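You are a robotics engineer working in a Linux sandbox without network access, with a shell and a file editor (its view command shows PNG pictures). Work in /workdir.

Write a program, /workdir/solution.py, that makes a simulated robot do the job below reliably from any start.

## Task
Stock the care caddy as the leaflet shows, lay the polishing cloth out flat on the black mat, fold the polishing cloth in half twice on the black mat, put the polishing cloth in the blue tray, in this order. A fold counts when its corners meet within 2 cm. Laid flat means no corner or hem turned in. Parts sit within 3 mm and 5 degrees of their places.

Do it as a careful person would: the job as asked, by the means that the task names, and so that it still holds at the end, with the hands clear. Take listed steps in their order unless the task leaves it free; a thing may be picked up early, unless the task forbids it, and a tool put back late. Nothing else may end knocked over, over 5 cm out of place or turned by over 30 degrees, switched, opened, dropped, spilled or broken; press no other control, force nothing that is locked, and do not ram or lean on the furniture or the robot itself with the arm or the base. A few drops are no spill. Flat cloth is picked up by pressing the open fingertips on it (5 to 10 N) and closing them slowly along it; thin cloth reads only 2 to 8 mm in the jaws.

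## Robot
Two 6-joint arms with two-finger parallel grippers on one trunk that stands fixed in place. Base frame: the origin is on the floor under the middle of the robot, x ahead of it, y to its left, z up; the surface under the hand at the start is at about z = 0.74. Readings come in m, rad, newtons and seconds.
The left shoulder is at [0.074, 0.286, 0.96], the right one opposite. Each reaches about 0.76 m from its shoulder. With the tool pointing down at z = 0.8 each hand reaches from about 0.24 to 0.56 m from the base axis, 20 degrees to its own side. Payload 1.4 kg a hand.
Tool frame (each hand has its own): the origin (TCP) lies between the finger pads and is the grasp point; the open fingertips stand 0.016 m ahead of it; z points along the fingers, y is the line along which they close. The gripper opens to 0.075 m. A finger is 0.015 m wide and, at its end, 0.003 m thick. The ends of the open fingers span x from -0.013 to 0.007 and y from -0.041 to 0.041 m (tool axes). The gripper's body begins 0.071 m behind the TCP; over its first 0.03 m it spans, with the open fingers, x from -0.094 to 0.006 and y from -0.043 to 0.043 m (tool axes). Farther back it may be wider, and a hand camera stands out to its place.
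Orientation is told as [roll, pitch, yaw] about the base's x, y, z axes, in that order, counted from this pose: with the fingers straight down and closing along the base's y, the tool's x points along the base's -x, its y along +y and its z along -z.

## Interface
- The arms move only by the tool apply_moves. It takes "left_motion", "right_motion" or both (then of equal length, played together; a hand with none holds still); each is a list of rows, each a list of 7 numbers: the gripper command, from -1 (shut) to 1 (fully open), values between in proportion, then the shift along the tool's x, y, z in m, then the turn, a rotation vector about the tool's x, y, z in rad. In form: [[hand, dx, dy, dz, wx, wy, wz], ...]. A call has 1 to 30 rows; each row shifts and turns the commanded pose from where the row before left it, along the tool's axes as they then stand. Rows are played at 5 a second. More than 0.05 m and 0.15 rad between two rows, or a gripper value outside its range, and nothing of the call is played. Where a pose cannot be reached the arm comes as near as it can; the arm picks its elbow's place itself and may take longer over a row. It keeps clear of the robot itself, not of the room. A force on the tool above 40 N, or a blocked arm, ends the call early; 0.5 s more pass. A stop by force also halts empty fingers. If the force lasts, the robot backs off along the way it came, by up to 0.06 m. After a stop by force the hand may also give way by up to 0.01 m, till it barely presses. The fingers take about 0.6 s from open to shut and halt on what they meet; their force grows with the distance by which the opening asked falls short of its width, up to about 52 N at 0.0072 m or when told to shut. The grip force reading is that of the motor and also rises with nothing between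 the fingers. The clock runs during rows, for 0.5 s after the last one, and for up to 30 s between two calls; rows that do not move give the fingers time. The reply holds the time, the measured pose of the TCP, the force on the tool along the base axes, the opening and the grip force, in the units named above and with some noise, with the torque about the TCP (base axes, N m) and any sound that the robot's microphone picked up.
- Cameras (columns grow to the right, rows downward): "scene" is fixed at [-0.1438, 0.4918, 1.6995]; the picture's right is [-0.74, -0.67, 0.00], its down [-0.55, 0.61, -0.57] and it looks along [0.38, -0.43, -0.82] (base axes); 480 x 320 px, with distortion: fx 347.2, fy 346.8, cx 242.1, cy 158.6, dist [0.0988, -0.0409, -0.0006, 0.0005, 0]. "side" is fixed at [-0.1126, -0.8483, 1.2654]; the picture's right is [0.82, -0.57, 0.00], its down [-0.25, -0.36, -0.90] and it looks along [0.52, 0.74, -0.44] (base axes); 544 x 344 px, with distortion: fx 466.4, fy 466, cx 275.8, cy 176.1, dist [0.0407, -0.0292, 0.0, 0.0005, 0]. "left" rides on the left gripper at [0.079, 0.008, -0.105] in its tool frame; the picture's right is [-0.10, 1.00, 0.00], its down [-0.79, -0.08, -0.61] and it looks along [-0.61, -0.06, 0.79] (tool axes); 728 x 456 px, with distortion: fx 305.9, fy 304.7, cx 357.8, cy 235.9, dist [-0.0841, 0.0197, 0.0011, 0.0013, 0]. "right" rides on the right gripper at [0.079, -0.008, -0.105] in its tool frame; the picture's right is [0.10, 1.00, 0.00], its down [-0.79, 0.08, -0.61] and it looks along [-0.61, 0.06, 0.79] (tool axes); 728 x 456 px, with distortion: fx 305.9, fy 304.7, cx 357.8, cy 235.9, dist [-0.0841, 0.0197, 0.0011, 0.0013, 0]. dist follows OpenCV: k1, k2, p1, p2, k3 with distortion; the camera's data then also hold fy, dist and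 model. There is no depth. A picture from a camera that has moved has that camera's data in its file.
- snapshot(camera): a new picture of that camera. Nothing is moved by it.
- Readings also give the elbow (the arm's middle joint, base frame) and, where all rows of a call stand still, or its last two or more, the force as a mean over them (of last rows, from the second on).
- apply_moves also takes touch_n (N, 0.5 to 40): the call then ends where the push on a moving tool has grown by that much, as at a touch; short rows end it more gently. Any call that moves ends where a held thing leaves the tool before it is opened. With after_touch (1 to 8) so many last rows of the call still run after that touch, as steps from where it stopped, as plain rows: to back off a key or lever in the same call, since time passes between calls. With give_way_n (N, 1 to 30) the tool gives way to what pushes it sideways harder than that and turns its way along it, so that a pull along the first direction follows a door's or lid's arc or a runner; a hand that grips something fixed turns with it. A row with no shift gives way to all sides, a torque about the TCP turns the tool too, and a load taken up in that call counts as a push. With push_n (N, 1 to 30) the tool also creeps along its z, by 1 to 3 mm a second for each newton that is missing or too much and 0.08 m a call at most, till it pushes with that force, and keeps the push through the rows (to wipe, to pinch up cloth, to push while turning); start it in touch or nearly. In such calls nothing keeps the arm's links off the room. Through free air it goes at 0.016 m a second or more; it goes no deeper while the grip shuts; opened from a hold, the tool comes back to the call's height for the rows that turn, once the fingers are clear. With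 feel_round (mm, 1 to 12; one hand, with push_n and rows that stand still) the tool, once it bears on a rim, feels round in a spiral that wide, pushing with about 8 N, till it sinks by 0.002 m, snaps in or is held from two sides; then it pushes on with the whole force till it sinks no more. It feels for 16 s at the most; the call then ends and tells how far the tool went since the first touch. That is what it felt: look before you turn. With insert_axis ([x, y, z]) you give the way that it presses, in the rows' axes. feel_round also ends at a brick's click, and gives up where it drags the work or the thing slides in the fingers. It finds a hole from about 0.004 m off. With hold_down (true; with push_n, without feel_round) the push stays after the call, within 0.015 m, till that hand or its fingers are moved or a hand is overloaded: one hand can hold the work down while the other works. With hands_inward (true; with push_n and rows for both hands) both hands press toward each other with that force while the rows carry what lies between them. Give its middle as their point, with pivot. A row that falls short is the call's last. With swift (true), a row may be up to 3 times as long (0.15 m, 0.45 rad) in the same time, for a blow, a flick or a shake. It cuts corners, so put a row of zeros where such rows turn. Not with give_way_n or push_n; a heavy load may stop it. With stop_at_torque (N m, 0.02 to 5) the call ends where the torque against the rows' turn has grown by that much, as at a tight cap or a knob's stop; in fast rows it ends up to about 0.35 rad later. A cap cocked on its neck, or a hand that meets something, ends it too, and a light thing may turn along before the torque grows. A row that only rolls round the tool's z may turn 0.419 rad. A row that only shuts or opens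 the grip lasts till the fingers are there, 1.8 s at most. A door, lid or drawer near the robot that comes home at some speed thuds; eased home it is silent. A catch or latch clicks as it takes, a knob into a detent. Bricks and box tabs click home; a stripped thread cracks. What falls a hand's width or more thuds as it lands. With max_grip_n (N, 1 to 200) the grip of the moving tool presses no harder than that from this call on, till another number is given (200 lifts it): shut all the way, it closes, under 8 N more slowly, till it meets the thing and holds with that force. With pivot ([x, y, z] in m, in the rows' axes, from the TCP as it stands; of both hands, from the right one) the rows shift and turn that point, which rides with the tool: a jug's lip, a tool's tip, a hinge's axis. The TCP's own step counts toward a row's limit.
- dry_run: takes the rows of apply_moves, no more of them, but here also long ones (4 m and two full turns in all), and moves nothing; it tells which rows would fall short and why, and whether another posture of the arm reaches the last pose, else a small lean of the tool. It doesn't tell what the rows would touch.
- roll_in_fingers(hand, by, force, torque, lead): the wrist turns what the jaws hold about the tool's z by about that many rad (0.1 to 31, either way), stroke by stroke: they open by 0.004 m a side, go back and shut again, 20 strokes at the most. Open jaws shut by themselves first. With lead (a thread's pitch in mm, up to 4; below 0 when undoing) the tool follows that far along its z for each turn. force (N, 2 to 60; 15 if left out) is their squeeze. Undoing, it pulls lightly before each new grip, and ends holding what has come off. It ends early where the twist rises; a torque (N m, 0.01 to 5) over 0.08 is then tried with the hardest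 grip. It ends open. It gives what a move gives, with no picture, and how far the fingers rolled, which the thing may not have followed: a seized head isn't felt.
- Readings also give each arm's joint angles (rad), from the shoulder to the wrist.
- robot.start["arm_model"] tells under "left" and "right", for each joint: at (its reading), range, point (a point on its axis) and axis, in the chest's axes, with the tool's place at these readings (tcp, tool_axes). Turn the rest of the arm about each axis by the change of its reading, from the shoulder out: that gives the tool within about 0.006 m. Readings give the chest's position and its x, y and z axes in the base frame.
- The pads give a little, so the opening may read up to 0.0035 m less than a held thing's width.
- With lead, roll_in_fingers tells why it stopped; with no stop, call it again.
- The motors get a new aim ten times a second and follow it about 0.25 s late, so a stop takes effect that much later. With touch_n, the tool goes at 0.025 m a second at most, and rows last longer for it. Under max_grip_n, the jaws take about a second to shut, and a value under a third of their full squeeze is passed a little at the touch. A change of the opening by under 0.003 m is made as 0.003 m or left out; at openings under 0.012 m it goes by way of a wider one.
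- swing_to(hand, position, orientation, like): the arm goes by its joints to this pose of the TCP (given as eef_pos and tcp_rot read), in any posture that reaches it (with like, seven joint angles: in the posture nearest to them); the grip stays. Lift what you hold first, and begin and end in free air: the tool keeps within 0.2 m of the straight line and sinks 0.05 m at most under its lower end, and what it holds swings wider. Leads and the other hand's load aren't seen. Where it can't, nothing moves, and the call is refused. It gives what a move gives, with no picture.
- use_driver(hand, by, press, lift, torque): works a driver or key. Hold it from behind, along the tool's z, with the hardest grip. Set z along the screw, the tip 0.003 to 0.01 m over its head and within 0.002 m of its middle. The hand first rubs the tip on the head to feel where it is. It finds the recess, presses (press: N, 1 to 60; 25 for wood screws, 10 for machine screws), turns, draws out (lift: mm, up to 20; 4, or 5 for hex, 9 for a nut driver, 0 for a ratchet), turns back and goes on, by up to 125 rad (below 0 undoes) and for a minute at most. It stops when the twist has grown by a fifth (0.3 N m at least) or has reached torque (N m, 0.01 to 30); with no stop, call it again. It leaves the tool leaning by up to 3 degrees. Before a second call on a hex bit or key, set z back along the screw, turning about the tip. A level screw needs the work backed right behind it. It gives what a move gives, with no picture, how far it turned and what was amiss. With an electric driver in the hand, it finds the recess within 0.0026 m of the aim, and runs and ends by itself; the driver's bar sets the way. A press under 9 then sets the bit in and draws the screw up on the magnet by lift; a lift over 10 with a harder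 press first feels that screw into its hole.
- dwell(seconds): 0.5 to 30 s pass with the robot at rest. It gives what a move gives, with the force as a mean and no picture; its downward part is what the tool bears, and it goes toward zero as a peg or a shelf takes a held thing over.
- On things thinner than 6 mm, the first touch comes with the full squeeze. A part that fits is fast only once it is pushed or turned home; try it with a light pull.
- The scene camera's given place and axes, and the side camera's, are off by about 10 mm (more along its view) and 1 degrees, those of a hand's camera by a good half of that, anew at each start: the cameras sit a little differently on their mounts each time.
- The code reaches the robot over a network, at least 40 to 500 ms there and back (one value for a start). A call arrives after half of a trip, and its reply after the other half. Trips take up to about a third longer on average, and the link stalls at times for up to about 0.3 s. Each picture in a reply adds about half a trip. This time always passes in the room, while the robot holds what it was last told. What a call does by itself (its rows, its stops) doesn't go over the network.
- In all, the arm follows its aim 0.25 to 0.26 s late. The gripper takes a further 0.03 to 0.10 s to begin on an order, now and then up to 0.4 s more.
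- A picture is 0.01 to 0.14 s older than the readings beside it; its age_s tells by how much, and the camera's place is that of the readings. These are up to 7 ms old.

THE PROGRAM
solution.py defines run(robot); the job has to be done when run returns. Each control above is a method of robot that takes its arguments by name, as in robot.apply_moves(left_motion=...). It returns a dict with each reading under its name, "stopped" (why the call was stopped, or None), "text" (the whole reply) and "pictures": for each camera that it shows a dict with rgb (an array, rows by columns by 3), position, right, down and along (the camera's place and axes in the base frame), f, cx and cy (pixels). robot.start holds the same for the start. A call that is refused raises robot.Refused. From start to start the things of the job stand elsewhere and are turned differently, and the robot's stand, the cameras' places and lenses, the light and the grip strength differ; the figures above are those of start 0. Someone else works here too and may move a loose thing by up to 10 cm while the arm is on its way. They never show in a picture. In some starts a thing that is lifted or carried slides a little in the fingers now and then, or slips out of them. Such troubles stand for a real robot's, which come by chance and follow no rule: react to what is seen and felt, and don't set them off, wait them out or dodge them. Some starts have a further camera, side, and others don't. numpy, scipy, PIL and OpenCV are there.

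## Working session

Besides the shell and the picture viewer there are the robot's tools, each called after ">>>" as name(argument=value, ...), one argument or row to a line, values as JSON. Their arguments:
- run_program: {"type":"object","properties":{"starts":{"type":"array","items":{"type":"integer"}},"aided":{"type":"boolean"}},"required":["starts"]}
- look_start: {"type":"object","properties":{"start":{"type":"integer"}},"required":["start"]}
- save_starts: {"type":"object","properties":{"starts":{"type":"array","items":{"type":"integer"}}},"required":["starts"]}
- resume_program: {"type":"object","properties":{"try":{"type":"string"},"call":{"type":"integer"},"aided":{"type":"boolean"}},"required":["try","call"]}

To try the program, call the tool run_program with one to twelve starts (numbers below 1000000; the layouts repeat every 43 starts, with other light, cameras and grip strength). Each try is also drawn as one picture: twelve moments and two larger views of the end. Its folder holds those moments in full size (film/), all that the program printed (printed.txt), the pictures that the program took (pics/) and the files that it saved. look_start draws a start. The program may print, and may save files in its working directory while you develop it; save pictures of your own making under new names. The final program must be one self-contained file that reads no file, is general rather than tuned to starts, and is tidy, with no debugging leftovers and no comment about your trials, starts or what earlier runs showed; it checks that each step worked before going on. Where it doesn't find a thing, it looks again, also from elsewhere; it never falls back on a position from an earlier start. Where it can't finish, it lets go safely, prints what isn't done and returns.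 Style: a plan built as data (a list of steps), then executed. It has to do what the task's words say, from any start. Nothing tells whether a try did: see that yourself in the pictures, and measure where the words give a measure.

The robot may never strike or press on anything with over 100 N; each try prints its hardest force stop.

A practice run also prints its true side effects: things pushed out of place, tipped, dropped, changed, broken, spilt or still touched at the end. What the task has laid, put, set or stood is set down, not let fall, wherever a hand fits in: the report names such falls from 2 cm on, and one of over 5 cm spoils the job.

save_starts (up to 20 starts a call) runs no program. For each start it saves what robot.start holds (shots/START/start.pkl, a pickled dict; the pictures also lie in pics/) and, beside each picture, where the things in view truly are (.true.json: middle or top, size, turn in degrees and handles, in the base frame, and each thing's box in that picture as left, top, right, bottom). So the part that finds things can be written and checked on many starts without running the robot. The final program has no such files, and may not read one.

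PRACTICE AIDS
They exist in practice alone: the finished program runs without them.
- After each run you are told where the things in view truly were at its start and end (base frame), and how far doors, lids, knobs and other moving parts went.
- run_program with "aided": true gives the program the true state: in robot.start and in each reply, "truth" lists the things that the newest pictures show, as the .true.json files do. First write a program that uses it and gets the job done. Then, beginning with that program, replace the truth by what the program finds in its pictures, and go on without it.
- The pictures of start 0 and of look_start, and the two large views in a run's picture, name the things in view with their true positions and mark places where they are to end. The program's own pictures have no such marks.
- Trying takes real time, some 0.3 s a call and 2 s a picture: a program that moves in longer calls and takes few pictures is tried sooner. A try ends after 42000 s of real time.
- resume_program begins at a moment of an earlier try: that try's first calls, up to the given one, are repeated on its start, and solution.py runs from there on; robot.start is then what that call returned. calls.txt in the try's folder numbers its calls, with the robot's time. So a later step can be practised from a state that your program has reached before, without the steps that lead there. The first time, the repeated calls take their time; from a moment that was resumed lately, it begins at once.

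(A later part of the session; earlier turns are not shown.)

```bash
cd /workdir && cat src/f_cell.py src/g_cloth_sight.py
```

```text
class Cell:
    """The robot in true coordinates: moves, pictures and the lie of the table."""

    def __init__(self, robot):
        self.rig = Rig(robot)
        self.hands = self.rig.hands
        self.calibration = Calibration(self.rig)
        self.arms = self.calibration.arms
        self.room = Room()
        self.mat = self.tray = self.caddy = None

    def pose(self, side):
        return self.arms[side].now()

    def tips(self, side):
        return tips_of(self.pose(side))

    def radial(self, side, point):
        return heading(np.asarray(point[:2]) - self.hands[side].arm.base[:2])

    def balls(self, side, poses, width):
        arm = self.hands[side].arm
        return arm_balls(arm, arm.solve(poses), width)

    def bulk(self, side, q, width):
        """The arm's balls both where it truly is and where the robot takes it to be, at one posture or several."""
        model = self.arms[side]
        q = np.atleast_2d(q)
        return arm_balls(model.arm, np.stack([q, q - model.bend(model.loads(q.mean(axis=0)), model.errors)]), width)

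    def bulk_at(self, side, poses, width):
        return self.bulk(side, self.hands[side].arm.solve(np.array(poses)), width)

    def room_at(self, side, poses, width, skip=()):
        """How much room the arm has at a pose, or at each of several; -1 where it cannot get there."""
        arm = self.hands[side].arm
        q = arm.solve(poses)
        return np.where(self.arms[side].allows(q), self.room.clearance(arm_balls(arm, q, width), skip), -1.0)

    def leaning(self, side, point, axes, least=0.0, width=0.0):
        """The pose with the fingertips at this point that leans out from these axes no more than it must."""
        leans = least + np.radians(np.arange(0, 86, 5))
        poses = with_tips_at(point, rot(np.outer(leans, level(self.radial(side, point) - math.pi / 2))) @ axes)
        fitting = np.flatnonzero(self.room_at(side, poses, width) > 0.004)
        return poses[fitting[0]] if len(fitting) else None

    def above(self, side, pose, height):
        """A pose drawn back from this one by that height, leaning out if the arm's reach asks for it."""
        back = -height * unit(pose[:3, 2] - UP)
        found = self.leaning(side, tips_of(pose) + back, pose[:3, :3])
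        return self.hands[side].arm.nearest(shifted(pose, back)) if found is None else found

    def stance(self, side, point, yaw=None, least=0.0):
        yaw = self.radial(side, point) if yaw is None else yaw
        pose = self.leaning(side, np.array(point, float), tool_axes(yaw), least)
        if pose is None:
            raise Trouble(f"the {side} hand cannot reach {np.round(point, 2)}")
        return pose

    def home(self, side):
        middle = 0.0 if self.mat is None else self.mat.place[1]
        return self.stance(side, [0.27, middle + self.hands[side].sign * 0.42, 0.98])

    def move(self, goals, grips=None, **options):
        """Moves the hands to true poses, or through lists of them. Returns why it stopped early, or None."""
        readings = {side: [self.arms[side].reading_for(pose) for pose in (goal if isinstance(goal, list) else [goal])]
                    for side, goal in goals.items()}
        return self.rig.go(readings, grips, **options)

    def can(self, ways, width):
        """Whether the robot itself would let the hands through these poses; a hand with none goes home."""
        paths = {}
        for side in SIDES:
            way = ways.get(side, [self.home(side)])
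            point = tips_of(way[0])
            way = [self.stance(side, [max(point[0], 0.28), point[1], max(point[2], 0.88)])] + way
            paths[side] = [(self.arms[side].reading_for(pose), grip_for(width)) for pose in way]
        return self.rig.foresee(paths)

    def shift(self, shifts, grips=None, **options):
        return self.rig.go({side: shifted(self.hands[side].goal, by) for side, by in shifts.items()}, grips, **options)

    def bend(self, side, changes, **options):
        """Turns joints by each of these changes in turn, leaving the others where friction holds them."""
        hand = self.hands[side]
        return self.rig.go({side: list(hand.arm.forward(hand.arm.solve(hand.goal) + np.array(changes)))}, **options)

    def ground(self, point):
        return MAT_Z if np.all(np.abs(apply(inverse(level_frame(self.mat.place)), point)[:2]) < MAT_HALF) else TABLE_Z

    def set_grips(self, grips, rows=1):
        paths = {}
        for side, grip in grips.items():
            hand = self.hands[side]
            paths[side] = [(hand.goal, g) for g in np.linspace(hand.grip, grip, rows + 1)[1:]]
        return self.rig.play(paths)

    def sweep(self, side, poses):
        """The arm's postures all along its way, by its joints, through these poses."""
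        q = self.hands[side].arm.solve(np.array(poses))
        return np.vstack([np.linspace(a, b, 12) for a, b in zip(q, q[1:])])

    def way(self, side, start, goal, width):
        """The shortest of a few ways between two poses that keeps clear of the room."""
        ways = [[goal]]
        for height in (0.86, 0.92, 0.98):
            up, over = [self.leaning(side, at_height(tips_of(pose), max(height, tips_of(pose)[2])), pose[:3, :3], width=width)
                        for pose in (start, goal)]
            ways += [[pose for pose in via if pose is not None] + [goal] for via in ([up], [over], [up, over])]
        ways.append(ways[-1][:1] + [self.home(side)] + ways[-1][1:])
        rooms = []
        for way in ways:
            room = self.room.clearance(arm_balls(self.hands[side].arm, self.sweep(side, [start] + way), width))
            if room.min() > min(0.02, room[0], room[-1]) - 0.002:
                return way
            rooms.append(room.min())
        return ways[int(np.argmax(rooms))]

    def schedule(self, goals, widths):
        """Stages, each a way for one hand or both, that take the hands to their goals clear of each other."""
        orders = [[goals]] + [[{side: goals[side]} for side in order] for order in (list(goals), list(goals)[::-1])]
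        for side in SIDES:
            orders.append([{side: self.home(side)}] + [{s: goals[s]} for s in (other_side(side), side) if s in goals])
        tried = []
        for order in orders:
            now, stages, room = {side: self.pose(side) for side in SIDES}, [], []
            for stage in order:
                ways = {side: self.way(side, now[side], goal, widths[side]) for side, goal in stage.items()}
                legs = max(len(way) for way in ways.values())
                ends = {**now, **stage}
                sweeps = [self.sweep(side, ([now[side]] + ways.get(side, []) + [ends[side]] * legs)[:legs + 1]) for side in SIDES]
                room += list(between(*[self.bulk(side, q, widths[side]) for side, q in zip(SIDES, sweeps)]).min(axis=0))
                now = ends
                stages.append(ways)
            if min(room) > min(0.015, room[0], room[-1]) - 0.002:
                return stages
            tried.append((min(room), stages))
        return max(tried, key=lambda t: t[0])[1]

    def travel(self, goals, widths=None, speed=0.25, rest=0):
        """Takes the hands through free air to these poses, with their fingers at these widths."""
        grips = {side: grip_for(width) for side, width in (widths or {}).items()}
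        for _ in range(3):
            spans = {side: max(hand.width, (widths or {}).get(side, 0.0)) for side, hand in self.hands.items()}
            for stage in self.schedule(goals, spans):
                if self.move(stage, grips, speed=speed, rest=rest, by_joints=True, persist=True):
                    self.shift({side: [0, hand.sign * 0.03, 0.02] for side, hand in self.hands.items()})
                    break
            if all(np.dot(gap(self.pose(side), goal), (1, 0.2)) < 0.03 for side, goal in goals.items()):
                return
        raise Hindered("a hand could not get to where it was sent")

    def look(self, side):
        view = self.arms[side].adopt(View(self.rig.picture(side)))
        other = other_side(side)
        view.hide_balls(*self.balls(other, self.pose(other), self.hands[other].width))
        view.hide_ledge(TRUNK_X + 0.006, TRUNK_Z)
        return view

    def look_at(self, side, point, back, height, yaw=0.0):
        """A picture taken with the open hand this far short of a point, at this height over the table."""
        point = at_height(point, TABLE_Z + height) - back * level(yaw)
        with contextlib.suppress(Hindered):
            self.travel({side: self.stance(side, [max(point[0], 0.25), *point[1:]], yaw)}, {side: OPEN_WIDTH}, rest=1)
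        return self.look(side)

    def learn(self, views, landmarks, reaches=(12, 6, 3)):
        """Fits the arms' errors anew, with what these pictures show of the landmarks."""
        for view in views:
            for landmark in landmarks:
                seen = sight(view, landmark, landmark.place, reaches, [0.01] * 3 + [0.02] * 3)
                if seen and seen[2] > 0.5:
                    self.calibration.note(view, landmark, *seen[:2], landmark.place)
        self.calibration.refit()
        for view in views:
            self.arms[view.side].settle(view)

    def find(self, kind, side, views, hidden=False):
        """The tray or the caddy, on this hand's side of the mat; looks from other places if these pictures do not show it."""
        centre = self.mat.place[:2] + [0.0, self.hands[side].sign * 0.34]
        stances = [(0.03, 0.28, 0.0), (0.1, 0.3, 0.5), (0.1, 0.3, -0.5), (-0.08, 0.24, 0.0)]
        while True:
            score, found = max([(0.0, None)] + [locate(view, kind, centre, 0.19, 30, hidden) for view in views], key=lambda f: f[0])
            if score > 0.3:
                self.room.things[kind.name] = (Rim if kind is Tray else Block)(*found.box())
                return found
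            if not stances:
                raise Trouble(f"the {kind.name} was not found")
            views, hidden = [self.look_at(side, centre, *stances.pop(0))], False

    def find_mat(self):
        views = [self.arms[side].adopt(View(self.rig.robot.start["pictures"][side])) for side in SIDES]
        for side in SIDES + (None,):
            score, place = max((match_rectangle(view, Mat, (0.42, 0.0), 0.25) for view in views), key=lambda m: m[0])
            if score > 0.9:
                self.mat = Mat(place)
                return views
            if side is None:
                raise Trouble("the black mat was not found")
            sign = self.hands[side].sign
            views.append(self.look_at(side, [0.4, sign * 0.12], 0.08, 0.3, -sign * 0.5))

    def survey(self):
        """Finds the mat, learns both arms' errors from views of it, and finds what stands round it."""
        views = self.find_mat()
        middle = self.mat.place
        for back, out, z, lean, turn in [(0.10, 0.20, 0.95, 0, -45), (0.12, 0.13, 1.06, 15, -10),
                                         (0.16, 0.14, 0.93, 0, 30), (-0.02, 0.20, 0.95, 0, -55)]:
            goals = {}
            for side, hand in self.hands.items():
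                point = [max(middle[0] - back, 0.27), middle[1] + hand.sign * out, z - 0.016]
                yaw = self.radial(side, point) + hand.sign * math.radians(turn)
                goals[side] = self.stance(side, point, yaw, math.radians(lean))
            self.travel(goals, rest=1)
            views += [self.look(side) for side in SIDES]
        for view in views:
            score, place = match_rectangle(view, Mat, middle, 0.06)
            seen = score > 0.9 and sight(view, self.mat, place, (25, 14, 8, 4, 3), [0.02] * 3 + [0.05] * 3)
            if seen and seen[2] > 0.5:
                self.calibration.note(view, self.mat, *seen[:2], place)
        self.learn(views, [])
        self.calibration.sightings.clear()
        self.learn(views, [self.mat])
        score, foot = match_leaflet(views, self.mat)
        if score < 0.4:
            score, foot = match_leaflet(views + [self.look_at("right", middle, 0.08, 0.3, 0.0)], self.mat)
        if score >= 0.4:
            sheet = frame(rot(foot[2] * UP) @ rot([0, 0.32, 0]), at_height(foot, TABLE_Z))
            self.room.things["leaflet"] = Block(sheet @ frame(np.eye(3), [0.045, 0, 0.14]), (0.05, LEAFLET_WIDTH / 2 + 0.02, 0.15))
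        for side, hand in self.hands.items():
            beside = frame(np.eye(3), [0.5, self.mat.place[1] + hand.sign * 0.79, 0.72])
            self.room.things[side + " bench"] = Block(beside, (0.4, 0.2, 0.1))
        self.tray = self.find(Tray, "left", views)
        self.caddy = self.find(Caddy, "right", views)


class Tip:
    """A pointed place on the cloth's outline, the way into the cloth from it, and the chance that it is a corner."""

    def __init__(self, point, inward, index, chance=1.0):
        self.point, self.inward, self.index, self.chance = point, inward, index, chance


class Footprint:
    """The cloth as seen from above, put together from pictures."""

    def __init__(self, views, centre, half, z, things=(), step=0.001):
        self.grid, self.step = level_grid([*centre[:2], 0], (half, half), step, z), step
        lowest = np.full(self.grid.shape[:2], np.inf, np.float32)
        for view in views:
            pixels = view.project(self.grid)
            hidden = np.any([view.hidden] + [view.covered_by(thing.corners(), 4) for thing in things], axis=0)
            seen = sample((~hidden).astype(np.float32), pixels) > 0.99
            lowest = np.where(seen, np.minimum(lowest, sample(view.cached(clothiness), pixels)), lowest)
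        self.known = np.isfinite(lowest)
        mask = cv2.morphologyEx((self.known & (lowest > 1)).astype(np.uint8), cv2.MORPH_OPEN, None)
        count, labels, stats, _ = cv2.connectedComponentsWithStats(mask)
        self.area, self.middle, self.outline, self.free = 0.0, np.array(centre), np.zeros((0, 3)), np.zeros(0, bool)
        if count > 1:
            self.mask = ndimage.binary_fill_holes(labels == 1 + np.argmax(stats[1:, cv2.CC_STAT_AREA]))
            self.area = self.mask.sum() * step ** 2
            self.middle = self.grid[self.mask].mean(axis=0)
            self.trace()

    def trace(self):
        """The outline, anticlockwise at even steps, and which of its points are truly the cloth's edge."""
        contour = max(cv2.findContours(self.mask.astype(np.uint8), cv2.RETR_EXTERNAL, cv2.CHAIN_APPROX_NONE)[0], key=len)[:, 0]
        free = ndimage.binary_erosion(self.known, iterations=3)[contour[:, 1], contour[:, 0]]
        points = ndimage.gaussian_filter1d(self.grid[contour[:, 1], contour[:, 0]], 1.0, axis=0, mode="wrap")
        if np.cross(points - self.middle, np.roll(points, -1, axis=0) - self.middle)[:, 2].sum() < 0:
            points, free = points[::-1], free[::-1]
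        run = np.r_[0, np.cumsum(np.linalg.norm(np.diff(points, axis=0, append=points[:1]), axis=1))]
        at = np.arange(0, run[-1], self.step)
        self.outline = np.column_stack([np.interp(at, run, np.r_[column, column[0]]) for column in points.T])
        self.free = np.interp(at, run, np.r_[free, free[0]]) > 0.99

    def at(self, index):
        return self.outline[index % len(self.outline)]

    def straight_run(self, index, way, tolerance=0.004):
        """For how many steps the outline runs straight on from a point."""
        best = 0
        for length in range(20, min(320, len(self.outline) // 2), 5):
            piece = self.at(index + way * np.arange(3, length))
            if np.ptp(piece @ np.cross(UP, unit(piece[-1] - piece[0]))) > tolerance + 0.02 * length * self.step:
                break
            best = length
        return best

    def tips(self, span=22, widest=2.3):
        if len(self.outline) < 6 * span:
            return []
        back, ahead = (np.roll(self.outline, k, axis=0) - self.outline for k in (span, -span))
        angles = np.arctan2(np.cross(ahead, back)[:, 2], np.sum(ahead * back, axis=1)) % (2 * math.pi)
        sharpest = angles == ndimage.minimum_filter1d(angles, 2 * span + 1, mode="wrap")
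        clear = ndimage.minimum_filter1d(self.free, span + 1, mode="wrap")
        found = []
        for i in np.flatnonzero(sharpest & clear & (angles < widest)):
            inward = unit(unit(back[i]) + unit(ahead[i]))
            index = i - 8 + np.argmin(self.at(i + np.arange(-8, 9)) @ inward)
            around = self.mask[np.linalg.norm(self.grid - self.at(index), axis=2) < 0.05].mean()
            odds = math.exp(3.8 - 15.5 * around - 2.6 * max(angles[i] - 1.7, 0) + 34 * self.area)
            found.append(Tip(self.at(index), inward, index, odds / (1 + odds)))
        return found

    def hem_chance(self, first, second):
        """The chance that two tips are the ends of one hem."""
        length, count = apart(first.point, second.point), len(self.outline)
        run = abs(wrap(first.index - second.index, count)) * self.step
        beside = (self.outline - first.point) @ np.cross(UP, unit(second.point - first.point))
        odds = 4 * first.chance * second.chance * math.exp(
            -18 * min(beside.max(), -beside.min()) - 40 * max(run - 0.3, 0) - 10 * max(0.26 - length, 0) - 89 * max(length - 0.285, 0))
        return odds / (1 + odds)

    def outermost(self, near, outward, within=0.045):
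        """The point of the cloth's edge near a place that lies farthest in a direction, or None if it is not in view."""
        close = np.flatnonzero(np.linalg.norm((self.outline - near)[:, :2], axis=1) < within)
        index = close[np.argmax(self.outline[close] @ outward)] if len(close) else None
        return self.outline[index] if index is not None and self.free[index] and apart(self.outline[index], near) < within - 0.003 else None


class Quad:
    """The four straight sides that best fit a footprint; its corners go anticlockwise from the near right one."""

    def __init__(self, footprint):
        outline = footprint.outline
        box = cv2.boxPoints(cv2.minAreaRect((outline[:, :2] * 1000).astype(np.float32))) / 1000
        box = np.column_stack([box, outline[:4, 2]])
        box = box[np.argsort(heading(box - box.mean(axis=0)))]
        lines = []
        for start, end, last in zip(box, np.roll(box, -1, axis=0), np.roll(box, 1, axis=0)):
            along, across = [(outline - start) @ way / (way @ way) for way in (end - start, last - start)]
            on_side = (np.abs(along - 0.5) < 0.36) & (across < 0.5)
            slope, offset = np.polyfit(along[on_side], across[on_side], 1) if on_side.sum() > 10 else (0, 0)
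            lines.append(np.cross(*[at_height(start + s * (end - start) + (offset + slope * s) * (last - start), 1) for s in (0, 1)]))
        meetings = np.cross(lines, np.roll(lines, 1, axis=0))
        self.corners = np.array([at_height(point / point[2], box[0, 2]) for point in meetings])
        self.middle = self.corners.mean(axis=0)
        edges = np.roll(self.corners, -1, axis=0) - self.corners
        self.sides = np.linalg.norm(edges, axis=1)
        self.inwards = np.array([unit(unit(after) - unit(before)) for after, before in zip(edges, np.roll(edges, 1, axis=0))])
        self.missing = np.array([np.min((outline - corner) @ inward) for corner, inward in zip(self.corners, self.inwards)])
        self.yaw = heading(edges[0] - edges[2] + np.cross(edges[1] - edges[3], UP))
        self.size = np.array([self.sides[::2].mean(), self.sides[1::2].mean()])
        self.fill = footprint.area / apart(*box[:2]) / apart(*box[1:3])


def clothiness(rgb):
    """Over 1 where the picture shows the yellow cloth."""
    yellow = yellowness(rgb)
    logs = log_colours(rgb)
    tint = np.median(np.append(yellow[(np.abs(yellow) < 0.25) & (np.abs(greenness(rgb)) < 0.1)], 0.0))
    glare = np.clip((np.exp(logs[..., :2].min(axis=2)) - 215) / 30, 0, 1)
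    needed = 0.30 - 0.24 * glare
    return (np.minimum((yellow - tint) / needed, 3) * (logs[..., 0] > logs[..., 1] - 0.1)).astype(np.float32)
```

```bash
cd /workdir && cat src/h_cloth_hands.py src/l_folding.py
```

```text
class Grasp:
    """A place to pinch the cloth, the way into the cloth from there, and the tip that it was measured from."""

    def __init__(self, point, inward, tip=None):
        self.point, self.inward, self.tip = np.array(point, float), inward, tip


class Track:
    """One hand's way with the cloth: its poses from the pinch on, and how far it turns on the way."""

    def __init__(self, side, grasp, cost, poses, turn=0.0):
        self.side, self.grasp, self.cost, self.poses, self.turn = side, grasp, cost, poses, turn
        self.bulk = None

    def inward(self):
        return rot(self.turn * UP) @ self.grasp.inward


class ClothHands:
    """Finding the cloth, and pinching, sliding and releasing it."""

    WIDTH, FORCE, DEPTH = 0.045, 7.0, 0.026

    def __init__(self, cell):
        self.cell, self.hands = cell, cell.hands
        self.seen = None

    @property
    def middle(self):
        return at_height(self.cell.mat.place, MAT_Z)

    def on_ground(self, point):
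        return at_height(point, self.cell.ground(point))

    def footprint(self, views, centre, half, step=0.001):
        things = [thing for name, thing in self.cell.room.things.items() if name in HOLES or name in ("caddy", "leaflet")]
        return Footprint(views, centre, half, self.cell.ground(centre) + 0.003, things, step)

    def close_up(self, side, centre, half=0.1):
        return self.footprint([self.cell.look(side)], centre, half)

    def view_of_mat(self, side):
        """A picture, set right by the mat's edges where it shows them."""
        view, mat = self.cell.look(side), self.cell.mat
        cloth = ndimage.binary_dilation(view.cached(clothiness) > 0.7, iterations=6)
        seen = sight(view, mat, mat.place, (10, 5, 3), [0.008] * 3 + [0.015] * 3, cloth)
        if seen and seen[2] > 0.6:
            view.pose = view.tool @ nudge(seen[0]) @ view.mount
        return view

    def look_round(self, centre, views):
        """The cloth near this point, from as many more pictures as it takes to see all its edge."""
        side = "left" if centre[1] > self.middle[1] else "right"
        for back, yaw in [(0.16, -0.35), (0.13, 0.45), (0.05, -1.1), (0.05, 1.1)]:
            views = views + [self.cell.look_at(side, centre, back, 0.22, yaw)]
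            cloth = self.footprint(views, centre, 0.26)
            if len(views) > 1 and cloth.free.all():
                break
        return cloth

    def find(self):
        """Looks for the cloth on the mat, and round the mat if it is not there."""
        cell, (x, y, _) = self.cell, self.middle
        with contextlib.suppress(Hindered):
            cell.travel({side: cell.stance(side, [max(x - 0.06, 0.27), y + hand.sign * 0.21, 1.06], -hand.sign * 0.9)
                         for side, hand in self.hands.items()}, dict.fromkeys(SIDES, OPEN_WIDTH), rest=1)
        views = [self.view_of_mat(side) for side in SIDES]
        rough = self.footprint(views, self.middle, 0.56, 0.004)
        places = [rough.middle] * bool(rough.area > 0.006) + list(self.middle + [[0.12, 0.36, 0], [-0.1, 0.36, 0], [0, -0.3, 0], [-0.15, 0, 0]])
        for place in places:
            on_mat = cell.ground(place) == MAT_Z
            self.seen = self.footprint(views, place, 0.28)
            if not (on_mat and self.seen.area > 0.006 and self.seen.free.all()):
                self.seen = self.look_round(place, views * on_mat)
            if self.seen.area > 0.006:
                return self.seen
        raise Trouble("the polishing cloth was not found")

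    def on_mat(self):
        return bool(np.all(np.abs(apply(inverse(level_frame(self.cell.mat.place)), self.seen.outline)[:, :2]) < MAT_HALF))

    def holds(self, side):
        return self.hands[side].grip < -0.9 and 0.0005 < self.hands[side].width < 0.03

    def on_table(self, side, point, yaws, width):
        """For each yaw, the least lean (nan if there is none) at which both fingertips can stand on this point."""
        leans = np.radians([0, 8, 16, -8, 24, 32, -16, 40])
        poses = with_tips_at(point, tool_axes(np.asarray(yaws, float)[:, None], leans))
        fitting = (self.cell.room_at(side, poses, width + 0.005) > 0.002) & (self.cell.room_at(side, raised(poses, 0.025), width) > 0.002)
        return np.where(fitting.any(axis=1), leans[fitting.argmax(axis=1)], np.nan)

    def options(self, side, point, ridge, width=WIDTH):
        """Ways to set the fingers on a point, as (cost, yaw, lean); best with the ridge between them along that heading."""
        radial = self.cell.radial(side, point)
        yaws = radial + wrap(ridge - radial + np.radians(np.arange(0, 360, 15)))
        return sorted((0.5 * abs(wrap(yaw - ridge, math.pi)) + 0.8 * abs(lean) + 0.1 * abs(yaw - radial), yaw, lean)
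                      for yaw, lean in zip(yaws, self.on_table(side, point, yaws, width)) if np.isfinite(lean))

    def along(self, side, stations, yaw, lean, turn):
        """Poses through stations (point, share of the turn done); the last stands on the table. None if out of reach."""
        poses = []
        for point, share in stations[:-1]:
            poses.append(self.cell.leaning(side, point, tool_axes(yaw + share * turn, lean * max(0.0, 1 - 2 * share))))
            if poses[-1] is None:
                return None
        end = stations[-1][0]
        last = self.on_table(side, end, [yaw + turn], 0.03)[0]
        if np.isfinite(last):
            return poses + [with_tips_at(end, tool_axes(yaw + turn, last))]
        last = self.cell.leaning(side, end + 0.008 * UP, tool_axes(yaw + turn), width=0.03)
        return None if last is None else poses + [last]

    def track(self, side, grasp, option, stations, turn=0.0):
        cost, yaw, lean = option
        poses = self.along(side, stations, yaw, lean, turn) if stations else []
        if poses is None:
            return None
        poses = [with_tips_at(grasp.point, tool_axes(yaw, lean))] + poses
        return Track(side, grasp, cost + 0.8 * math.acos(min(1.0, -poses[-1][2, 2])) + 3 * abs(poses[-1][2, 1]), poses, turn)

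    def teams(self, tracks, count=3):
        """The cheapest few choices (cost, a track for each hand that has any) in which the arms keep clear of each other."""
        waiting = {side: [Track(side, None, 0.0, [self.cell.home(side)])] for side in SIDES if side not in tracks}
        pairs = itertools.product(*[filter(None, {**tracks, **waiting}[side]) for side in SIDES])
        found = []
        for pair in sorted(pairs, key=lambda pair: pair[0].cost + pair[1].cost):
            for track in pair:
                track.bulk = track.bulk or self.cell.bulk_at(track.side, track.poses, self.WIDTH)
            if between(pair[0].bulk, pair[1].bulk).min() > 0.012:
                found.append((pair[0].cost + pair[1].cost, [track for track in pair if track.grasp]))
                if len(found) == count:
                    break
        return found

    def pick(self, teams, width=WIDTH):
        """The cheapest of these teams that the robot itself lets through."""
        for _, team in sorted(teams, key=lambda team: team[0])[:8]:
            if self.cell.can({track.side: track.poses for track in team}, width):
                return team
        raise Hindered("the hands cannot get at the cloth there")

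    def hover(self, poses, width, height=0.065):
        """Brings the fingers over these poses at that width; a hand with none goes home."""
        cell = self.cell
        goals = {side: cell.above(side, poses[side], height) if side in poses else cell.home(side) for side in SIDES}
        cell.travel(goals, dict.fromkeys(poses, width), rest=1)

    def press(self, poses, forces):
        """Sets the fingertips down at these poses, and leans on them with about these forces."""
        cell = self.cell
        cell.move({side: [raised(pose, 0.018), raised(pose, 0.008)] for side, pose in poses.items()}, speed=0.12, rest=1)
        cell.rig.trim(list(poses))
        cell.move(poses, speed=0.12, rest=2)
        cell.shift({side: np.clip((self.hands[side].force[2] - force) / 450, -0.012, 0.012) * UP
                    for side, force in zip(poses, np.resize(forces, len(poses)))}, rest=1)

    def pinch(self, poses, width=WIDTH, force=FORCE, lift=0.04):
        """Presses the open fingertips on the cloth, closes them and lifts a little. Returns the hands that hold it."""
        cell, hands = self.cell, {side: self.hands[side] for side in poses}
        self.press(poses, force)
        grips = [grip_for(w) for w in np.linspace(width, 0.006, round(width / 0.009))] + [-1.0]
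        for _ in range(2):
            if not cell.rig.play({side: [(hand.goal, grip) for grip in grips if grip <= max(hand.grip, -1.0)] for side, hand in hands.items()}):
                break
        cell.move({side: cell.above(side, pose, lift) for side, pose in poses.items()}, dict.fromkeys(poses, -1.0), speed=0.12, persist=True)
        return [side for side in poses if self.holds(side)]

    def lift_off(self, sides):
        self.cell.move({side: self.cell.above(side, self.cell.pose(side), 0.06) for side in sides}, persist=True)

    def let_go(self, inwards, width=WIDTH, wipe=0.0):
        """Opens the fingers on the table, the inner one staying where it is; wipes outward by so much, and lifts them."""
        cell, paths = self.cell, {}
        high = {side: cell.tips(side)[2] - MAT_Z - 0.008 for side in inwards if cell.tips(side)[2] > MAT_Z + 0.03 and self.holds(side)}
        if high:
            cell.move({side: raised(cell.pose(side), -height) for side, height in high.items()}, speed=0.12, persist=True)
        for side, inward in inwards.items():
            closing = cell.pose(side)[:3, 1] * [1, 1, 0]
            away = -width / 2 * (closing @ inward) * closing
            paths[side] = [(shifted(self.hands[side].goal, share * away), grip_for(share * width)) for share in (0.25, 0.5, 0.75, 1, 1)]
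        if cell.rig.play(paths):
            cell.set_grips(dict.fromkeys(inwards, grip_for(width)), 3)
        if wipe:
            cell.shift({side: 0.006 * UP - wipe * inward for side, inward in inwards.items()}, speed=0.06)
        self.lift_off(inwards)

    def put_down(self):
        """Lowers whatever the hands hold to the table below them, and opens them."""
        holding = [side for side in SIDES if self.holds(side)]
        if holding:
            self.let_go(dict.fromkeys(holding, np.zeros(3)))

    def strokes(self, side, start, end):
        """Tracks on which the shut fingertips slide along the table from start to end."""
        far = max((start, end), key=lambda point: apart(point, self.hands[side].arm.base))
        tracks = [Track(side, Grasp(start, unit(start - end)), cost, [with_tips_at(point, tool_axes(yaw, lean)) for point in (start, end)])
                  for cost, yaw, lean in self.options(side, far, self.cell.radial(side, far), 0.01)[:9]]
        return [track for track in tracks if self.cell.room_at(side, np.array(track.poses), 0.01).min() > 0.002]

    def slide(self, team, forces):
        """Presses the shut fingertips on the cloth and slides them along their tracks."""
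        self.press({track.side: track.poses[0] for track in team}, forces)
        self.cell.shift({track.side: (track.poses[1] - track.poses[0])[:3, 3] for track in team}, speed=0.06, rest=1)
        self.lift_off([track.side for track in team])


class Folding(Spreading):
    """Folding the flat cloth twice, each time by lifting its middle line and laying it down doubled, and putting it away."""

    # The way of the fingers as they lay a doubled cloth down, as (distance before the end, height).
    FIRST_LAYING = [(0.21, 0.185), (0.205, 0.135), (0.19, 0.115), (0.13, 0.105), (0.07, 0.06), (0.03, 0.025), (0.008, 0.012), (0, 0.004)]
    SECOND_LAYING = [(0.195, 0.15), (0.19, 0.105), (0.175, 0.09), (0.13, 0.075), (0.085, 0.045), (0.06, 0.025), (0.008, 0.016), (0, 0.008)]

    def corners_from(self, side, corners, middle):
        """These corners as a close picture shows them, and the footprint in it."""
        cloth = self.close_up(side, middle, 0.24)
        found = [cloth.outermost(corner, unit(corner - middle)) for corner in corners]
        if any(corner is None for corner in found):
            raise Hindered("the cloth is not where it was seen")
        return np.array(found), cloth

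    def fold_once(self):
        """Both hands lift the cloth by the middles of its side hems, and lay it down with the fold away from the robot."""
        cell, quad = self.cell, Quad(self.seen)
        ahead, left = level(quad.yaw), level(quad.yaw + math.pi / 2)
        hems = {"left": quad.corners[2:], "right": quad.corners[:2]}
        end = np.array([max(self.middle[0], 0.42), self.best_place()[1], MAT_Z])
        tracks = {}
        for side, hand in self.hands.items():
            grasp = Grasp(at_height(hems[side].mean(axis=0) - 0.012 * hand.sign * left, MAT_Z), -ahead)
            aside = hand.sign * (apart(grasp.point, quad.middle) + 0.004)
            stations = [(grasp.point + rise * UP, 0.0) for rise in (0.07, 0.13, 0.185)]
            stations += [(end + [-back, aside, rise], 1.0) for back, rise in self.FIRST_LAYING]
            tracks[side] = [self.track(side, grasp, (cost + 3 * abs(wrap(yaw - heading(left), math.pi)) + 2 * (hand.sign * math.sin(yaw) > 0), yaw, lean),
                                       stations, -quad.yaw) for cost, yaw, lean in self.options(side, grasp.point, heading(left))]
        team = self.pick(self.teams(tracks, 6))
        say('  team', [(round(t.cost, 2), round(math.degrees(heading(t.poses[0][:3, 1]))) - 90) for t in team])
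        self.hover({track.side: track.poses[0] for track in team}, self.WIDTH, 0.11)
        for track in team:
            corners, _ = self.corners_from(track.side, hems[track.side], quad.middle)
            off = ahead * ((corners.mean(axis=0) - track.grasp.point) @ ahead)
            track.poses[:4] = [shifted(pose, off) for pose in track.poses[:4]]
        if len(self.pinch({track.side: track.poses[0] for track in team}, lift=0.03)) < 2:
            raise Hindered("the cloth did not come up in the fingers")
        cell.move({track.side: track.poses[1:] for track in team}, speed=0.13, persist=True)
        self.let_go({track.side: track.inward() for track in team}, wipe=0.025)

    def across_strip(self, side, quad, depth):
        """From a close picture, the point on the halved cloth's middle line this far in from its open edge, and that line."""
        corners, cloth = self.corners_from(side, quad.corners[[0, 3]], quad.middle)
        ahead = np.cross(unit(corners[1] - corners[0]), UP)
        edge = cloth.outline[np.abs((cloth.outline - corners.mean(axis=0)) @ np.cross(UP, ahead)) < 0.03]
        return at_height(corners.mean(axis=0) + (np.min((edge - corners.mean(axis=0)) @ ahead) + depth) * ahead, MAT_Z), ahead

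    def second_fold(self, sides, point, ahead, width):
        """The track on which one of these hands lifts the halved cloth by this point and lays it down doubled."""
        end = np.array([point[0], self.middle[1] + 0.1, MAT_Z])
        stations = [(point + rise * UP, 0.0) for rise in (0.06, 0.11, 0.15)] + [(end + [0, -back, rise], 1.0) for back, rise in self.SECOND_LAYING]
        teams = []
        for side in sides:
            options = [option for option in self.options(side, point, heading(ahead), width) if abs(wrap(option[1] - heading(ahead), math.pi)) < 0.01]
            teams += self.teams({side: [self.track(side, Grasp(point, -np.cross(UP, ahead)), option, stations, -heading(ahead)) for option in options]})
        return self.pick(teams, width)[0]

    def fold_again(self):
        """One hand raises a ridge of both layers across the middle, takes that, and lays the cloth down with the fold to the left."""
        cell, quad = self.cell, Quad(self.seen)
        depth = quad.size[0] - 0.012
        track = self.second_fold(SIDES, at_height(quad.middle, MAT_Z), level(quad.yaw), 0.05)
        side = track.side
        self.hover({side: shifted(track.poses[0], -0.012 * level(quad.yaw))}, OPEN_WIDTH, 0.12)
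        point, ahead = self.across_strip(side, quad, depth)
        lean = self.on_table(side, point, [heading(ahead)], OPEN_WIDTH)[0]
        if not np.isfinite(lean):
            raise Hindered("the hand cannot get at the fold")
        pose = with_tips_at(point, tool_axes(heading(ahead), lean))
        cell.move({side: cell.above(side, pose, 0.04)})
        if not self.pinch({side: pose}, OPEN_WIDTH):
            raise Hindered("the cloth did not come up in the fingers")
        cell.move({side: raised(pose, 0.02)}, persist=True)
        cell.set_grips({side: grip_for(0.04)}, 3)
        cell.move({side: [cell.above(side, pose, 0.1), cell.above(side, shifted(pose, -0.04 * ahead), 0.11)]}, {side: grip_for(0.05)}, rest=1)
        quad.corners += 0.03 * np.outer([1, 0, 0, -1], np.cross(UP, ahead))
        track = self.second_fold([side], *self.across_strip(side, quad, 0.07), 0.05)
        if not self.pinch({side: track.poses[0]}, 0.05, 3.0, 0.03):
            raise Hindered("the cloth did not come up in the fingers")
        say('  jaw', self.hands[side].width)
        cell.move({side: track.poses[1:]}, speed=0.13, persist=True)
        self.let_go({side: track.inward()}, wipe=0.025)

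    def square_up(self, corner, inward, width=0.07):
        """Closes the fingers part way on a stack of corners from both sides, which pushes the layers into line."""
        cell, point = self.cell, at_height(corner + 0.017 * inward, MAT_Z)
        teams = [team for side in SIDES for team in self.teams(
            {side: [self.track(side, Grasp(point, inward), option, []) for option in self.options(side, point, heading(inward), width)
                    if abs(wrap(option[1] - heading(inward), math.pi)) < 0.3]})]
        track, = self.pick(teams, width)
        self.hover({track.side: track.poses[0]}, width)
        (tip,), _ = self.corners_from(track.side, [corner], corner + 0.05 * inward)
        self.press({track.side: shifted(track.poses[0], (tip - corner) * [1, 1, 0] - 0.003 * inward)}, 6.0)
        cell.set_grips({track.side: grip_for(0.016)}, round(width / 0.009))
        cell.set_grips({track.side: grip_for(0.045)}, 3)
        self.lift_off([track.side])

    def find_tray(self):
        view = self.cell.look_at("left", self.cell.tray.place, 0.04, 0.26)
        self.cell.tray = self.cell.find(Tray, "left", [view], ndimage.binary_dilation(view.cached(clothiness) > 0.7, iterations=4))
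        return view

    def put_away(self):
        """The left hand takes the folded cloth by the corner where both folds meet, and draws it over the rim into the tray."""
        cell, side, quad = self.cell, "left", Quad(self.seen)
        self.find_tray()
        corner, outward = quad.corners[2], -quad.inwards[2]
        grasp, way = Grasp(at_height(corner - 0.026 * outward, MAT_Z), -outward), level(wrap(cell.tray.place[2], math.pi / 2) + math.pi / 4)
        end = at_height(cell.tray.place, MAT_Z) + 0.088 * way
        stations = [(grasp.point + share * (end - 0.09 * way - grasp.point) + rise * UP, share)
                    for share, rise in ((0.15, 0.05), (0.6, 0.055), (1.0, 0.055))]
        stations += [(end - back * way + rise * UP, 1.0) for back, rise in ((0.04, 0.04), (0.005, 0.025), (0.0, 0.008))]
        track, = self.pick(self.teams({side: [self.track(side, grasp, option, stations, wrap(heading(way) - heading(outward)))
                                              for option in self.options(side, grasp.point, heading(outward), 0.06)[:8]]}), 0.03)
        self.hover({side: track.poses[0]}, 0.06)
        (tip,), _ = self.corners_from(side, [corner], quad.middle)
        if not self.pinch({side: shifted(track.poses[0], (tip + 0.004 * outward - corner) * [1, 1, 0])}, 0.06, 6.0, 0.025):
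            raise Hindered("the cloth did not come up in the fingers")
        cell.move({side: track.poses[1:]}, speed=0.13, persist=True)
        self.let_go({side: np.zeros(3)}, 0.03)
```

```bash
cd /workdir && cat src/k_spreading.py; cat dev/fake.py
```

```text
class Spreading(ClothHands):
    """Laying the cloth out flat: hanging it up and laying it down till it is open, then seeing to its corners."""

    SIDE_LENGTH, HANG = 0.283, 0.265
    CORNER_HANDS = ("right", "right", "left", "left")

    def __init__(self, cell):
        super().__init__(cell)
        self.luck = np.random.default_rng(0)
        self.spent, self.tried, self.areas = [], [], []

    def best_place(self):
        """Where on the mat the middle of the open cloth is easiest to reach."""
        return np.clip([0.42, 0.0, MAT_Z], self.middle - [0.028, 0.02, 0], self.middle + [0.028, 0.02, 0])

    def is_flat(self):
        if self.seen is None or self.seen.area < 0.078 or not self.on_mat():
            return False
        quad = Quad(self.seen)
        return quad.missing.max() < 0.01 and quad.sides.min() > 0.274 and abs(quad.yaw) < 0.25 and apart(quad.middle, self.best_place()) < 0.05

    def grasp(self, tip):
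        return Grasp(self.on_ground(tip.point + self.DEPTH * tip.inward), tip.inward, tip.point)

    def aim(self, side, tip):
        """How far a close picture shows a tip of the cloth from where it was seen."""
        cloth = self.close_up(side, tip)
        if np.min(np.linalg.norm((cloth.outline - tip)[:, :2], axis=1), initial=1) > 0.022:
            raise Hindered("the cloth is not where it was seen")
        return min([(near.point - tip) * [1, 1, 0] for near in cloth.tips() if apart(near.point, tip) < 0.025], key=np.linalg.norm, default=0.0)

    def take(self, team):
        """Pinches with each hand, and once more with one that missed."""
        self.hover({track.side: track.poses[0] for track in team}, self.WIDTH)
        for deeper in (0.0, 0.008):
            held = self.pinch({track.side: shifted(track.poses[0], self.aim(track.side, track.grasp.tip) + deeper * track.grasp.inward)
                               for track in team})
            team = [track for track in team if track.side not in held]
            if not team:
                return
            self.cell.move({track.side: self.cell.above(track.side, track.poses[0], 0.065) for track in team},
                           {track.side: grip_for(self.WIDTH) for track in team}, rest=2)
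        raise Hindered("the cloth did not come up in the fingers")

    def stretch(self):
        """Draws the hands apart till the cloth is taut between them; returns their distance."""
        def spread():
            return apart(self.cell.tips("left"), self.cell.tips("right"))

        asked = spread()
        while asked < 0.44 and all(self.holds(side) for side in SIDES):
            stopped = self.cell.shift({side: [0, hand.sign * 0.012, 0] for side, hand in self.hands.items()}, speed=0.1)
            asked += 0.024
            pull = (self.hands["right"].force[1] - self.hands["left"].force[1]) / 2
            if stopped or (asked - spread() > 0.015 and pull > 2.3) or asked - spread() > 0.035:
                return spread() - 0.006 - 0.002 * max(pull - 2, 0)
        return spread()

    @staticmethod
    def descent(start, end, hang):
        """Points from which a hanging cloth lands with its tail at start, and is drawn out and dragged on to end."""
        along, length = unit((end - start) * [1, 1, 0]), apart(start, end)
        profile = [(0.0, 1.08), (0.04, 0.92), (0.2, 0.76), (0.55, 0.5), (0.88, 0.25), (1.04, 0.13)]
        points = [at_height(start + min(run * hang, length - 0.03) * along, MAT_Z + rise * hang) for run, rise in profile]
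        return points + [at_height(end - 0.008 * along, MAT_Z + 0.018), end]

    def laying(self, side, width, way):
        """One hand's stations as both lay down a cloth held this wide, away from the robot (way 1) or toward it."""
        end = self.best_place() + [0.125 * way, self.hands[side].sign * width / 2, 0.001]
        start = np.array([max(self.middle[0] - 0.26, 0.2) if way > 0 else self.middle[0] + 0.2, *end[1:]])
        return [(point, 1.0) for point in self.descent(start, end, self.HANG)]

    def hanging_teams(self, pair, width):
        """Teams that take the cloth by a left and a right place, turn it square and lay it down as it trails."""
        edge, low = pair[0].point - pair[1].point, (pair[0].point + pair[1].point) / 2
        swing = wrap(math.pi / 2 - heading(edge))
        options = [self.options(side, grasp.point, heading(grasp.inward))[:9] for side, grasp in zip(SIDES, pair)]
        trailing = np.cross(unit(edge), self.seen.middle - low)[2]
        teams = []
        for way in (1, -1) if abs(swing) < 2.1 else ():
            tracks = {}
            for side, grasp, choices in zip(SIDES, pair, options):
                sign, laying = self.hands[side].sign, self.laying(side, width, way)
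                top = np.array([min(laying[0][0][0], 0.55), self.best_place()[1], 1.07])
                stations = [(at_height(low + share * (top - low), low[2] + share ** 0.6 * (top[2] - low[2]))
                             + sign * (0.5 - 0.04 * share) * rot(share * swing * UP) @ edge, share) for share in (0.15, 0.4, 0.7, 1.0)]
                askew = wrap(heading(grasp.inward) - heading(-sign * edge))
                tracks[side] = [self.track(side, grasp, option, stations + laying, swing + np.clip(askew, -1, 1) - askew) for option in choices]
            teams += [(cost + 0.3 * abs(swing) + np.clip(-60 * way * trailing, 0, 3), team) for cost, team in self.teams(tracks)]
        return teams

    def hang(self, first, second, width):
        """Takes the cloth up taut between both hands, and lays it down on the mat."""
        cell = self.cell
        team = self.pick([team for pair in ((first, second), (second, first)) for team in self.hanging_teams(pair, width) if team[0] < 3.5])
        yield
        self.take(team)
        cell.move({track.side: track.poses[1:5] for track in team}, persist=True)
        width, way = self.stretch(), np.sign(team[0].poses[-1][0, 3] - self.middle[0])
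        poses = {track.side: self.along(track.side, self.laying(track.side, width, way), heading(track.poses[0][:3, 1]) - math.pi / 2 + track.turn, 0, 0)
                 for track in team}
        if None in poses.values() or not cell.can(poses, 0.0):
            poses = {track.side: track.poses[5:] for track in team}
        cell.move(poses, speed=0.15, persist=True)
        self.spent = [cell.tips(side) for side in SIDES]
        self.let_go({track.side: track.inward() for track in team})

    def drape(self, grasp, hang=0.37):
        """Hangs the cloth from one place and draws it out across the mat."""
        teams = []
        for side in SIDES:
            options, tracks = self.options(side, grasp.point, heading(grasp.inward))[:4], []
            for direction in np.radians([-90, -115, -70, 90, 115, 70]):
                along, turn = level(direction), wrap(direction + math.pi - heading(grasp.inward))
                end = self.middle + 0.004 * UP + 0.4 * hang * along + [np.clip(0.41 - self.middle[0], -0.05, 0.05), 0, 0]
                descent = self.descent(end - 1.2 * hang * along, end, hang)
                tail = np.array([at_height(point, MAT_Z + 0.01) for point in descent[:3]])
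                snags = sum(thing.distance(tail).min() < 0.03 for thing in self.cell.room.things.values())
                stations = [(at_height(grasp.point + share * (descent[0] - grasp.point), grasp.point[2] + share ** 0.5 * hang), share)
                            for share in (0.1, 0.35, 0.65)] + [(point, 1.0) for point in descent]
                tracks += [self.track(side, grasp, (cost + (1.1 - part) * abs(turn) + snags + abs(along[0]) / 2, yaw, lean), stations, part * turn)
                           for cost, yaw, lean in options for part in (1.0, 0.5)]
            teams += self.teams({side: tracks})
        track, = self.pick(teams)
        yield
        self.take([track])
        self.cell.move({track.side: track.poses[1:]}, persist=True)
        self.spent = []
        self.let_go({track.side: track.inward()})

    def beside(self, tip):
        """A grasp some way along the longer straight edge that runs from a tip, or None if it has no such edge."""
        run, way = max((self.seen.straight_run(tip.index, way), way) for way in (-1, 1))
        index = tip.index + way * min(run - 12, 110)
        inward = np.cross(UP, unit(self.seen.at(index + 10) - self.seen.at(index - 10)))
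        return Grasp(self.on_ground(self.seen.at(index) + 0.016 * inward), unit(inward + tip.inward), tip.point) if run > 70 else None

    def liftings(self):
        """Ways to take the cloth up and lay it down again, as (promise, action, its grasps)."""
        cloth = self.seen
        tips = cloth.tips()
        stuck = len(self.areas) > 3 and max(self.areas[-3:]) < min(max(self.areas[:-3]) + 0.003, 0.06)
        rim = [Tip(cloth.at(i), np.cross(UP, unit(cloth.at(i + 15) - cloth.at(i - 15))), i, 0.03) for i in range(0, len(cloth.outline), 90)]
        found = [((0.6 if stuck else 0.1) * tip.chance, self.drape, [self.grasp(tip)]) for tip in tips + rim]
        for first, second in itertools.combinations(tips, 2) if self.cell.ground(cloth.middle) == MAT_Z else ():
            length = apart(first.point, second.point)
            if 0.15 < length <= 0.31:
                found.append((cloth.hem_chance(first, second), self.hang, [self.grasp(first), self.grasp(second), 0.24]))
            for end, corner in ((first, second), (second, first)) if length > 0.29 and cloth.area < 0.06 else ():
                if self.beside(corner):
                    found.append((0.4 * corner.chance, self.hang, [self.grasp(end), self.beside(corner), 0.3]))
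        return found

    def freshness(self, grasps):
        """Less than 1 for places at which the cloth was last held, or could not be taken."""
        used = [sum(apart(grasp.point, point) < 0.05 for point in self.spent) for grasp in grasps if isinstance(grasp, Grasp)]
        return 0.8 ** sum(used) * 0.3 ** min(used)

    def pull_corners(self, ends):
        """Presses each hand on a corner and draws it out; ends tells where each lies, its way inward and where it belongs."""
        def team_for(tips, inset=0.018):
            return self.pick(self.teams({side: self.strokes(side, at_height(tips[side] + inset * inward, MAT_Z), at_height(goal + inset * inward, MAT_Z))
                                         for side, (_, inward, goal) in ends.items()}), 0.0)

        self.hover({track.side: track.poses[0] for track in team_for({side: end[0] for side, end in ends.items()})}, 0.05, 0.08)
        tips = {side: self.close_up(side, tip).outermost(tip, -inward) for side, (tip, inward, _) in ends.items()}
        if any(tip is None for tip in tips.values()):
            raise Hindered("the cloth is not where it was seen")
        team = team_for(tips)
        self.hover({track.side: track.poses[0] for track in team}, 0.0, 0.035)
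        self.slide(team, 5.0)

    def tauten(self, quad):
        """Draws out both diagonals, and with that moves the cloth toward its best place."""
        off = self.best_place() - quad.middle
        middle, yaw = quad.middle + off * min(1.0, 0.04 / np.linalg.norm(off)), quad.yaw - np.clip(quad.yaw, -0.2, 0.2)
        outwards = level(yaw + np.radians([-135, -45, 45, 135]))
        goals, tips = middle + (self.SIDE_LENGTH / math.sqrt(2) + 0.014) * outwards, quad.corners
        for diagonal in sorted([(0, 2), (1, 3)], key=lambda pair: apart(*quad.corners[list(pair)])):
            self.pull_corners({self.CORNER_HANDS[i]: (tips[i], -outwards[i], goals[i]) for i in diagonal})
            tips = middle + (quad.corners - quad.middle) @ rot((quad.yaw - yaw) * UP)

    def untuck(self, quad, i):
        """Lifts a corner that is tucked under, and sets it down moving inward so that the mat strokes it open."""
        side, corner, inward = self.CORNER_HANDS[i], quad.corners[i], quad.inwards[i]
        grasp = Grasp(at_height(corner + max(2 * quad.missing[i] + 0.012, 0.045) * inward, MAT_Z), inward)
        stations = [(grasp.point + run * inward + rise * UP, 0.0) for run, rise in [(0.0, 0.05), (0.008, 0.028), (0.024, 0.01), (0.04, -0.001)]]
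        track, = self.pick(self.teams({side: [self.track(side, grasp, option, stations) for option in self.options(side, grasp.point, heading(inward))[:6]]}))
        self.hover({side: track.poses[0]}, self.WIDTH)
        self.aim(side, corner + quad.missing[i] * inward)
        self.pinch({side: track.poses[0]}, lift=0.02)
        self.cell.move({side: track.poses[1:]}, speed=0.08, persist=True, rest=1)
        self.let_go({side: inward})
        self.pull_corners({side: (corner + 0.04 * inward, inward, corner - 0.005 * inward)})

    def turn_out(self, quad, i):
        """Wipes a corner that is turned over outward, while the other hand holds the cloth down."""
        side, corner, inward = self.CORNER_HANDS[i], at_height(quad.corners[i], MAT_Z), quad.inwards[i]
        anchor = corner + 0.3 * inward
        team = self.pick(self.teams({side: self.strokes(side, corner + (2 * quad.missing[i] + 0.022) * inward, corner - 0.01 * inward),
                                     other_side(side): self.strokes(other_side(side), anchor, anchor)}), 0.0)
        self.hover({track.side: track.poses[0] for track in team}, 0.0)
        self.aim(side, corner + quad.missing[i] * inward)
        self.slide(team, [3.0 if track.side == side else 10.0 for track in team])

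    def dress(self):
        """Does the next thing for a nearly flat cloth that has not been tried since it was laid; false if none is left."""
        quad = Quad(self.seen) if self.seen.area > 0.072 else None
        if quad is None or quad.sides.min() < 0.245 or quad.missing.max() > 0.035 or abs(quad.yaw) > 0.5:
            return False
        turned = [i for i in np.argsort(-quad.missing) if quad.missing[i] >= 0.01]
        remedies = [(remedy, i) for remedy in (self.untuck, self.turn_out) for i in turned]
        remedies.insert(len(turned) if quad.sides.min() > 0.268 else 0, (self.tauten,))
        for remedy in remedies:
            if self.tried.count(remedy) < (1 if turned else 2):
                self.tried.append(remedy)
                say('  act', remedy[0].__name__, remedy[1:])
                remedy[0](quad, *remedy[1:])
                return True
        return False

    def lift(self):
        """Takes the cloth up and lays it down again, in the most promising way that the hands can go."""
        self.areas.append(self.seen.area)
        chosen = sorted(((promise * self.freshness(grasps) * self.luck.uniform(0.8, 1.2), action, grasps)
                         for promise, action, grasps in self.liftings()), key=lambda choice: -choice[0])
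        for promise, action, grasps in chosen[:14]:
            moves = action(*grasps)
            try:
                next(moves)
            except Hindered:
                say('  no plan', action.__name__, round(promise, 2)); continue
            say('  act', action.__name__, round(promise, 2), [label(g) for g in grasps])
            self.spent += [grasp.point for grasp in grasps[:2]]
            self.tried = []
            return next(moves, None)
        raise Trouble("the polishing cloth lies where the hands cannot take it")

    def spread(self):
        if not self.dress():
            self.lift()
"""kinematic stand-in for the robot, to catch slips in the code before a real run"""
import sys,pickle,json,glob,os,numpy as np,importlib.util
s=int(sys.argv[1]); os.makedirs(f'/tmp/fake/start{s}',exist_ok=True); os.chdir(f'/tmp/fake/start{s}')
sp=importlib.util.spec_from_file_location('solution','/workdir/solution.py'); S=importlib.util.module_from_spec(sp); sys.modules['solution']=S; sp.loader.exec_module(S)
st=pickle.load(open(f'/workdir/shots/{s}/start.pkl','rb')); th={}
for f in glob.glob(f'/workdir/shots/{s}/pics/*.true.json'):
    for t in json.load(open(f))['things']: th[t['name']]=t
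st['truth']=list(th.values())
class R:
    Refused=RuntimeError; start=st
    def __init__(s):
        s.K={k:S.Kinematics(st,k) for k in S.SIDES}; s.p={k:s.K[k].first for k in S.SIDES}; s.q={k:s.K[k].solve(s.p[k]) for k in S.SIDES}; s.r=dict(st); s.t=0
        for k in S.SIDES: s.K[k].range[2,0]=0.38
    def apply_moves(s,**kw):
        for k in S.SIDES:
            for row in kw.get(k+'_motion',[]):
                assert np.linalg.norm(row[1:4])<=0.05 and np.linalg.norm(row[4:])<=0.15 and abs(row[0])<=1,row
                s.p[k]=s.p[k]@S.nudge(np.array(row[1:])); q=s.K[k].solve(s.p[k])
                if not s.K[k].allows(q): print('unreachable row',k,s.p[k][:3,3].round(3),q.round(2),S._STATE['calls'])
                else: s.q[k]=q
                s.r[k+'_gripper_width']=max(0.003,(row[0]+1)/2*0.075)
            s.r[k+'_eef_pos']=s.p[k][:3,3]; s.r[k+'_tcp_rot']=S.Rotation.from_matrix(s.p[k][:3,:3]@S.FINGERS_DOWN).as_euler('xyz'); s.r[k+'_joint angles']=np.insert(s.q[k],2,0)
        s.t+=0.6+0.2*max(len(v) for k,v in kw.items() if 'motion' in k); s.r['t']=round(s.t,1); s.r.pop('arm_model',None)
        return dict(s.r)
    def snapshot(s,camera):
        pic=dict(st['pictures'].get(camera,st['pictures']['scene']))
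        if camera in S.SIDES:
            v=S.View(pic); v.pose=s.p[camera]@S.inverse(s.K[camera].first)@v.told
            pic.update(position=v.pose[:3,3],right=v.pose[:3,0],down=v.pose[:3,1],along=v.pose[:3,2])
            if not hasattr(s,'rays'): s.rays=v.local_rays(np.stack(np.meshgrid(np.arange(v.width),np.arange(v.height)),-1))
            r=s.rays@v.pose[:3,:3].T; P=v.pose[:3,3]+r*((0.744-v.pose[2,3])/np.minimum(r[...,2:],-1e-6))
            im=np.zeros((v.height,v.width,3),np.uint8); im[:]=(110,150,120); m=np.array(th['black mat']['top'])
            im[(abs(P-m)[...,:2]<S.MAT_HALF).all(-1)]=(110,110,115)
            if S._STATE.get('tag')!='survey':
                im[(abs(P-m)[...,:2]<[0.11,0.14]).all(-1)]=(240,200,90); im[(abs(P-th['polishing cloth']['centre'])[...,:2]<0.06).all(-1)]=(240,200,90)
            pic['rgb']=im
            if str(S._STATE.get('tag')).startswith('over'): S._STATE['truth']['polishing cloth']['own_corners']=(m+np.array([[1,1,0],[1,-1,0],[-1,-1,0],[-1,1,0]])*[0.11,0.14,0]).round(3).tolist()
        return dict(pictures={camera:pic},stopped=None)
    def dry_run(s,**kw): return dict(text='all rows can be reached')
S.run(R()); print(open('log.txt').read()[-int(sys.argv[2]) if len(sys.argv)>2 else -1200:])
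```

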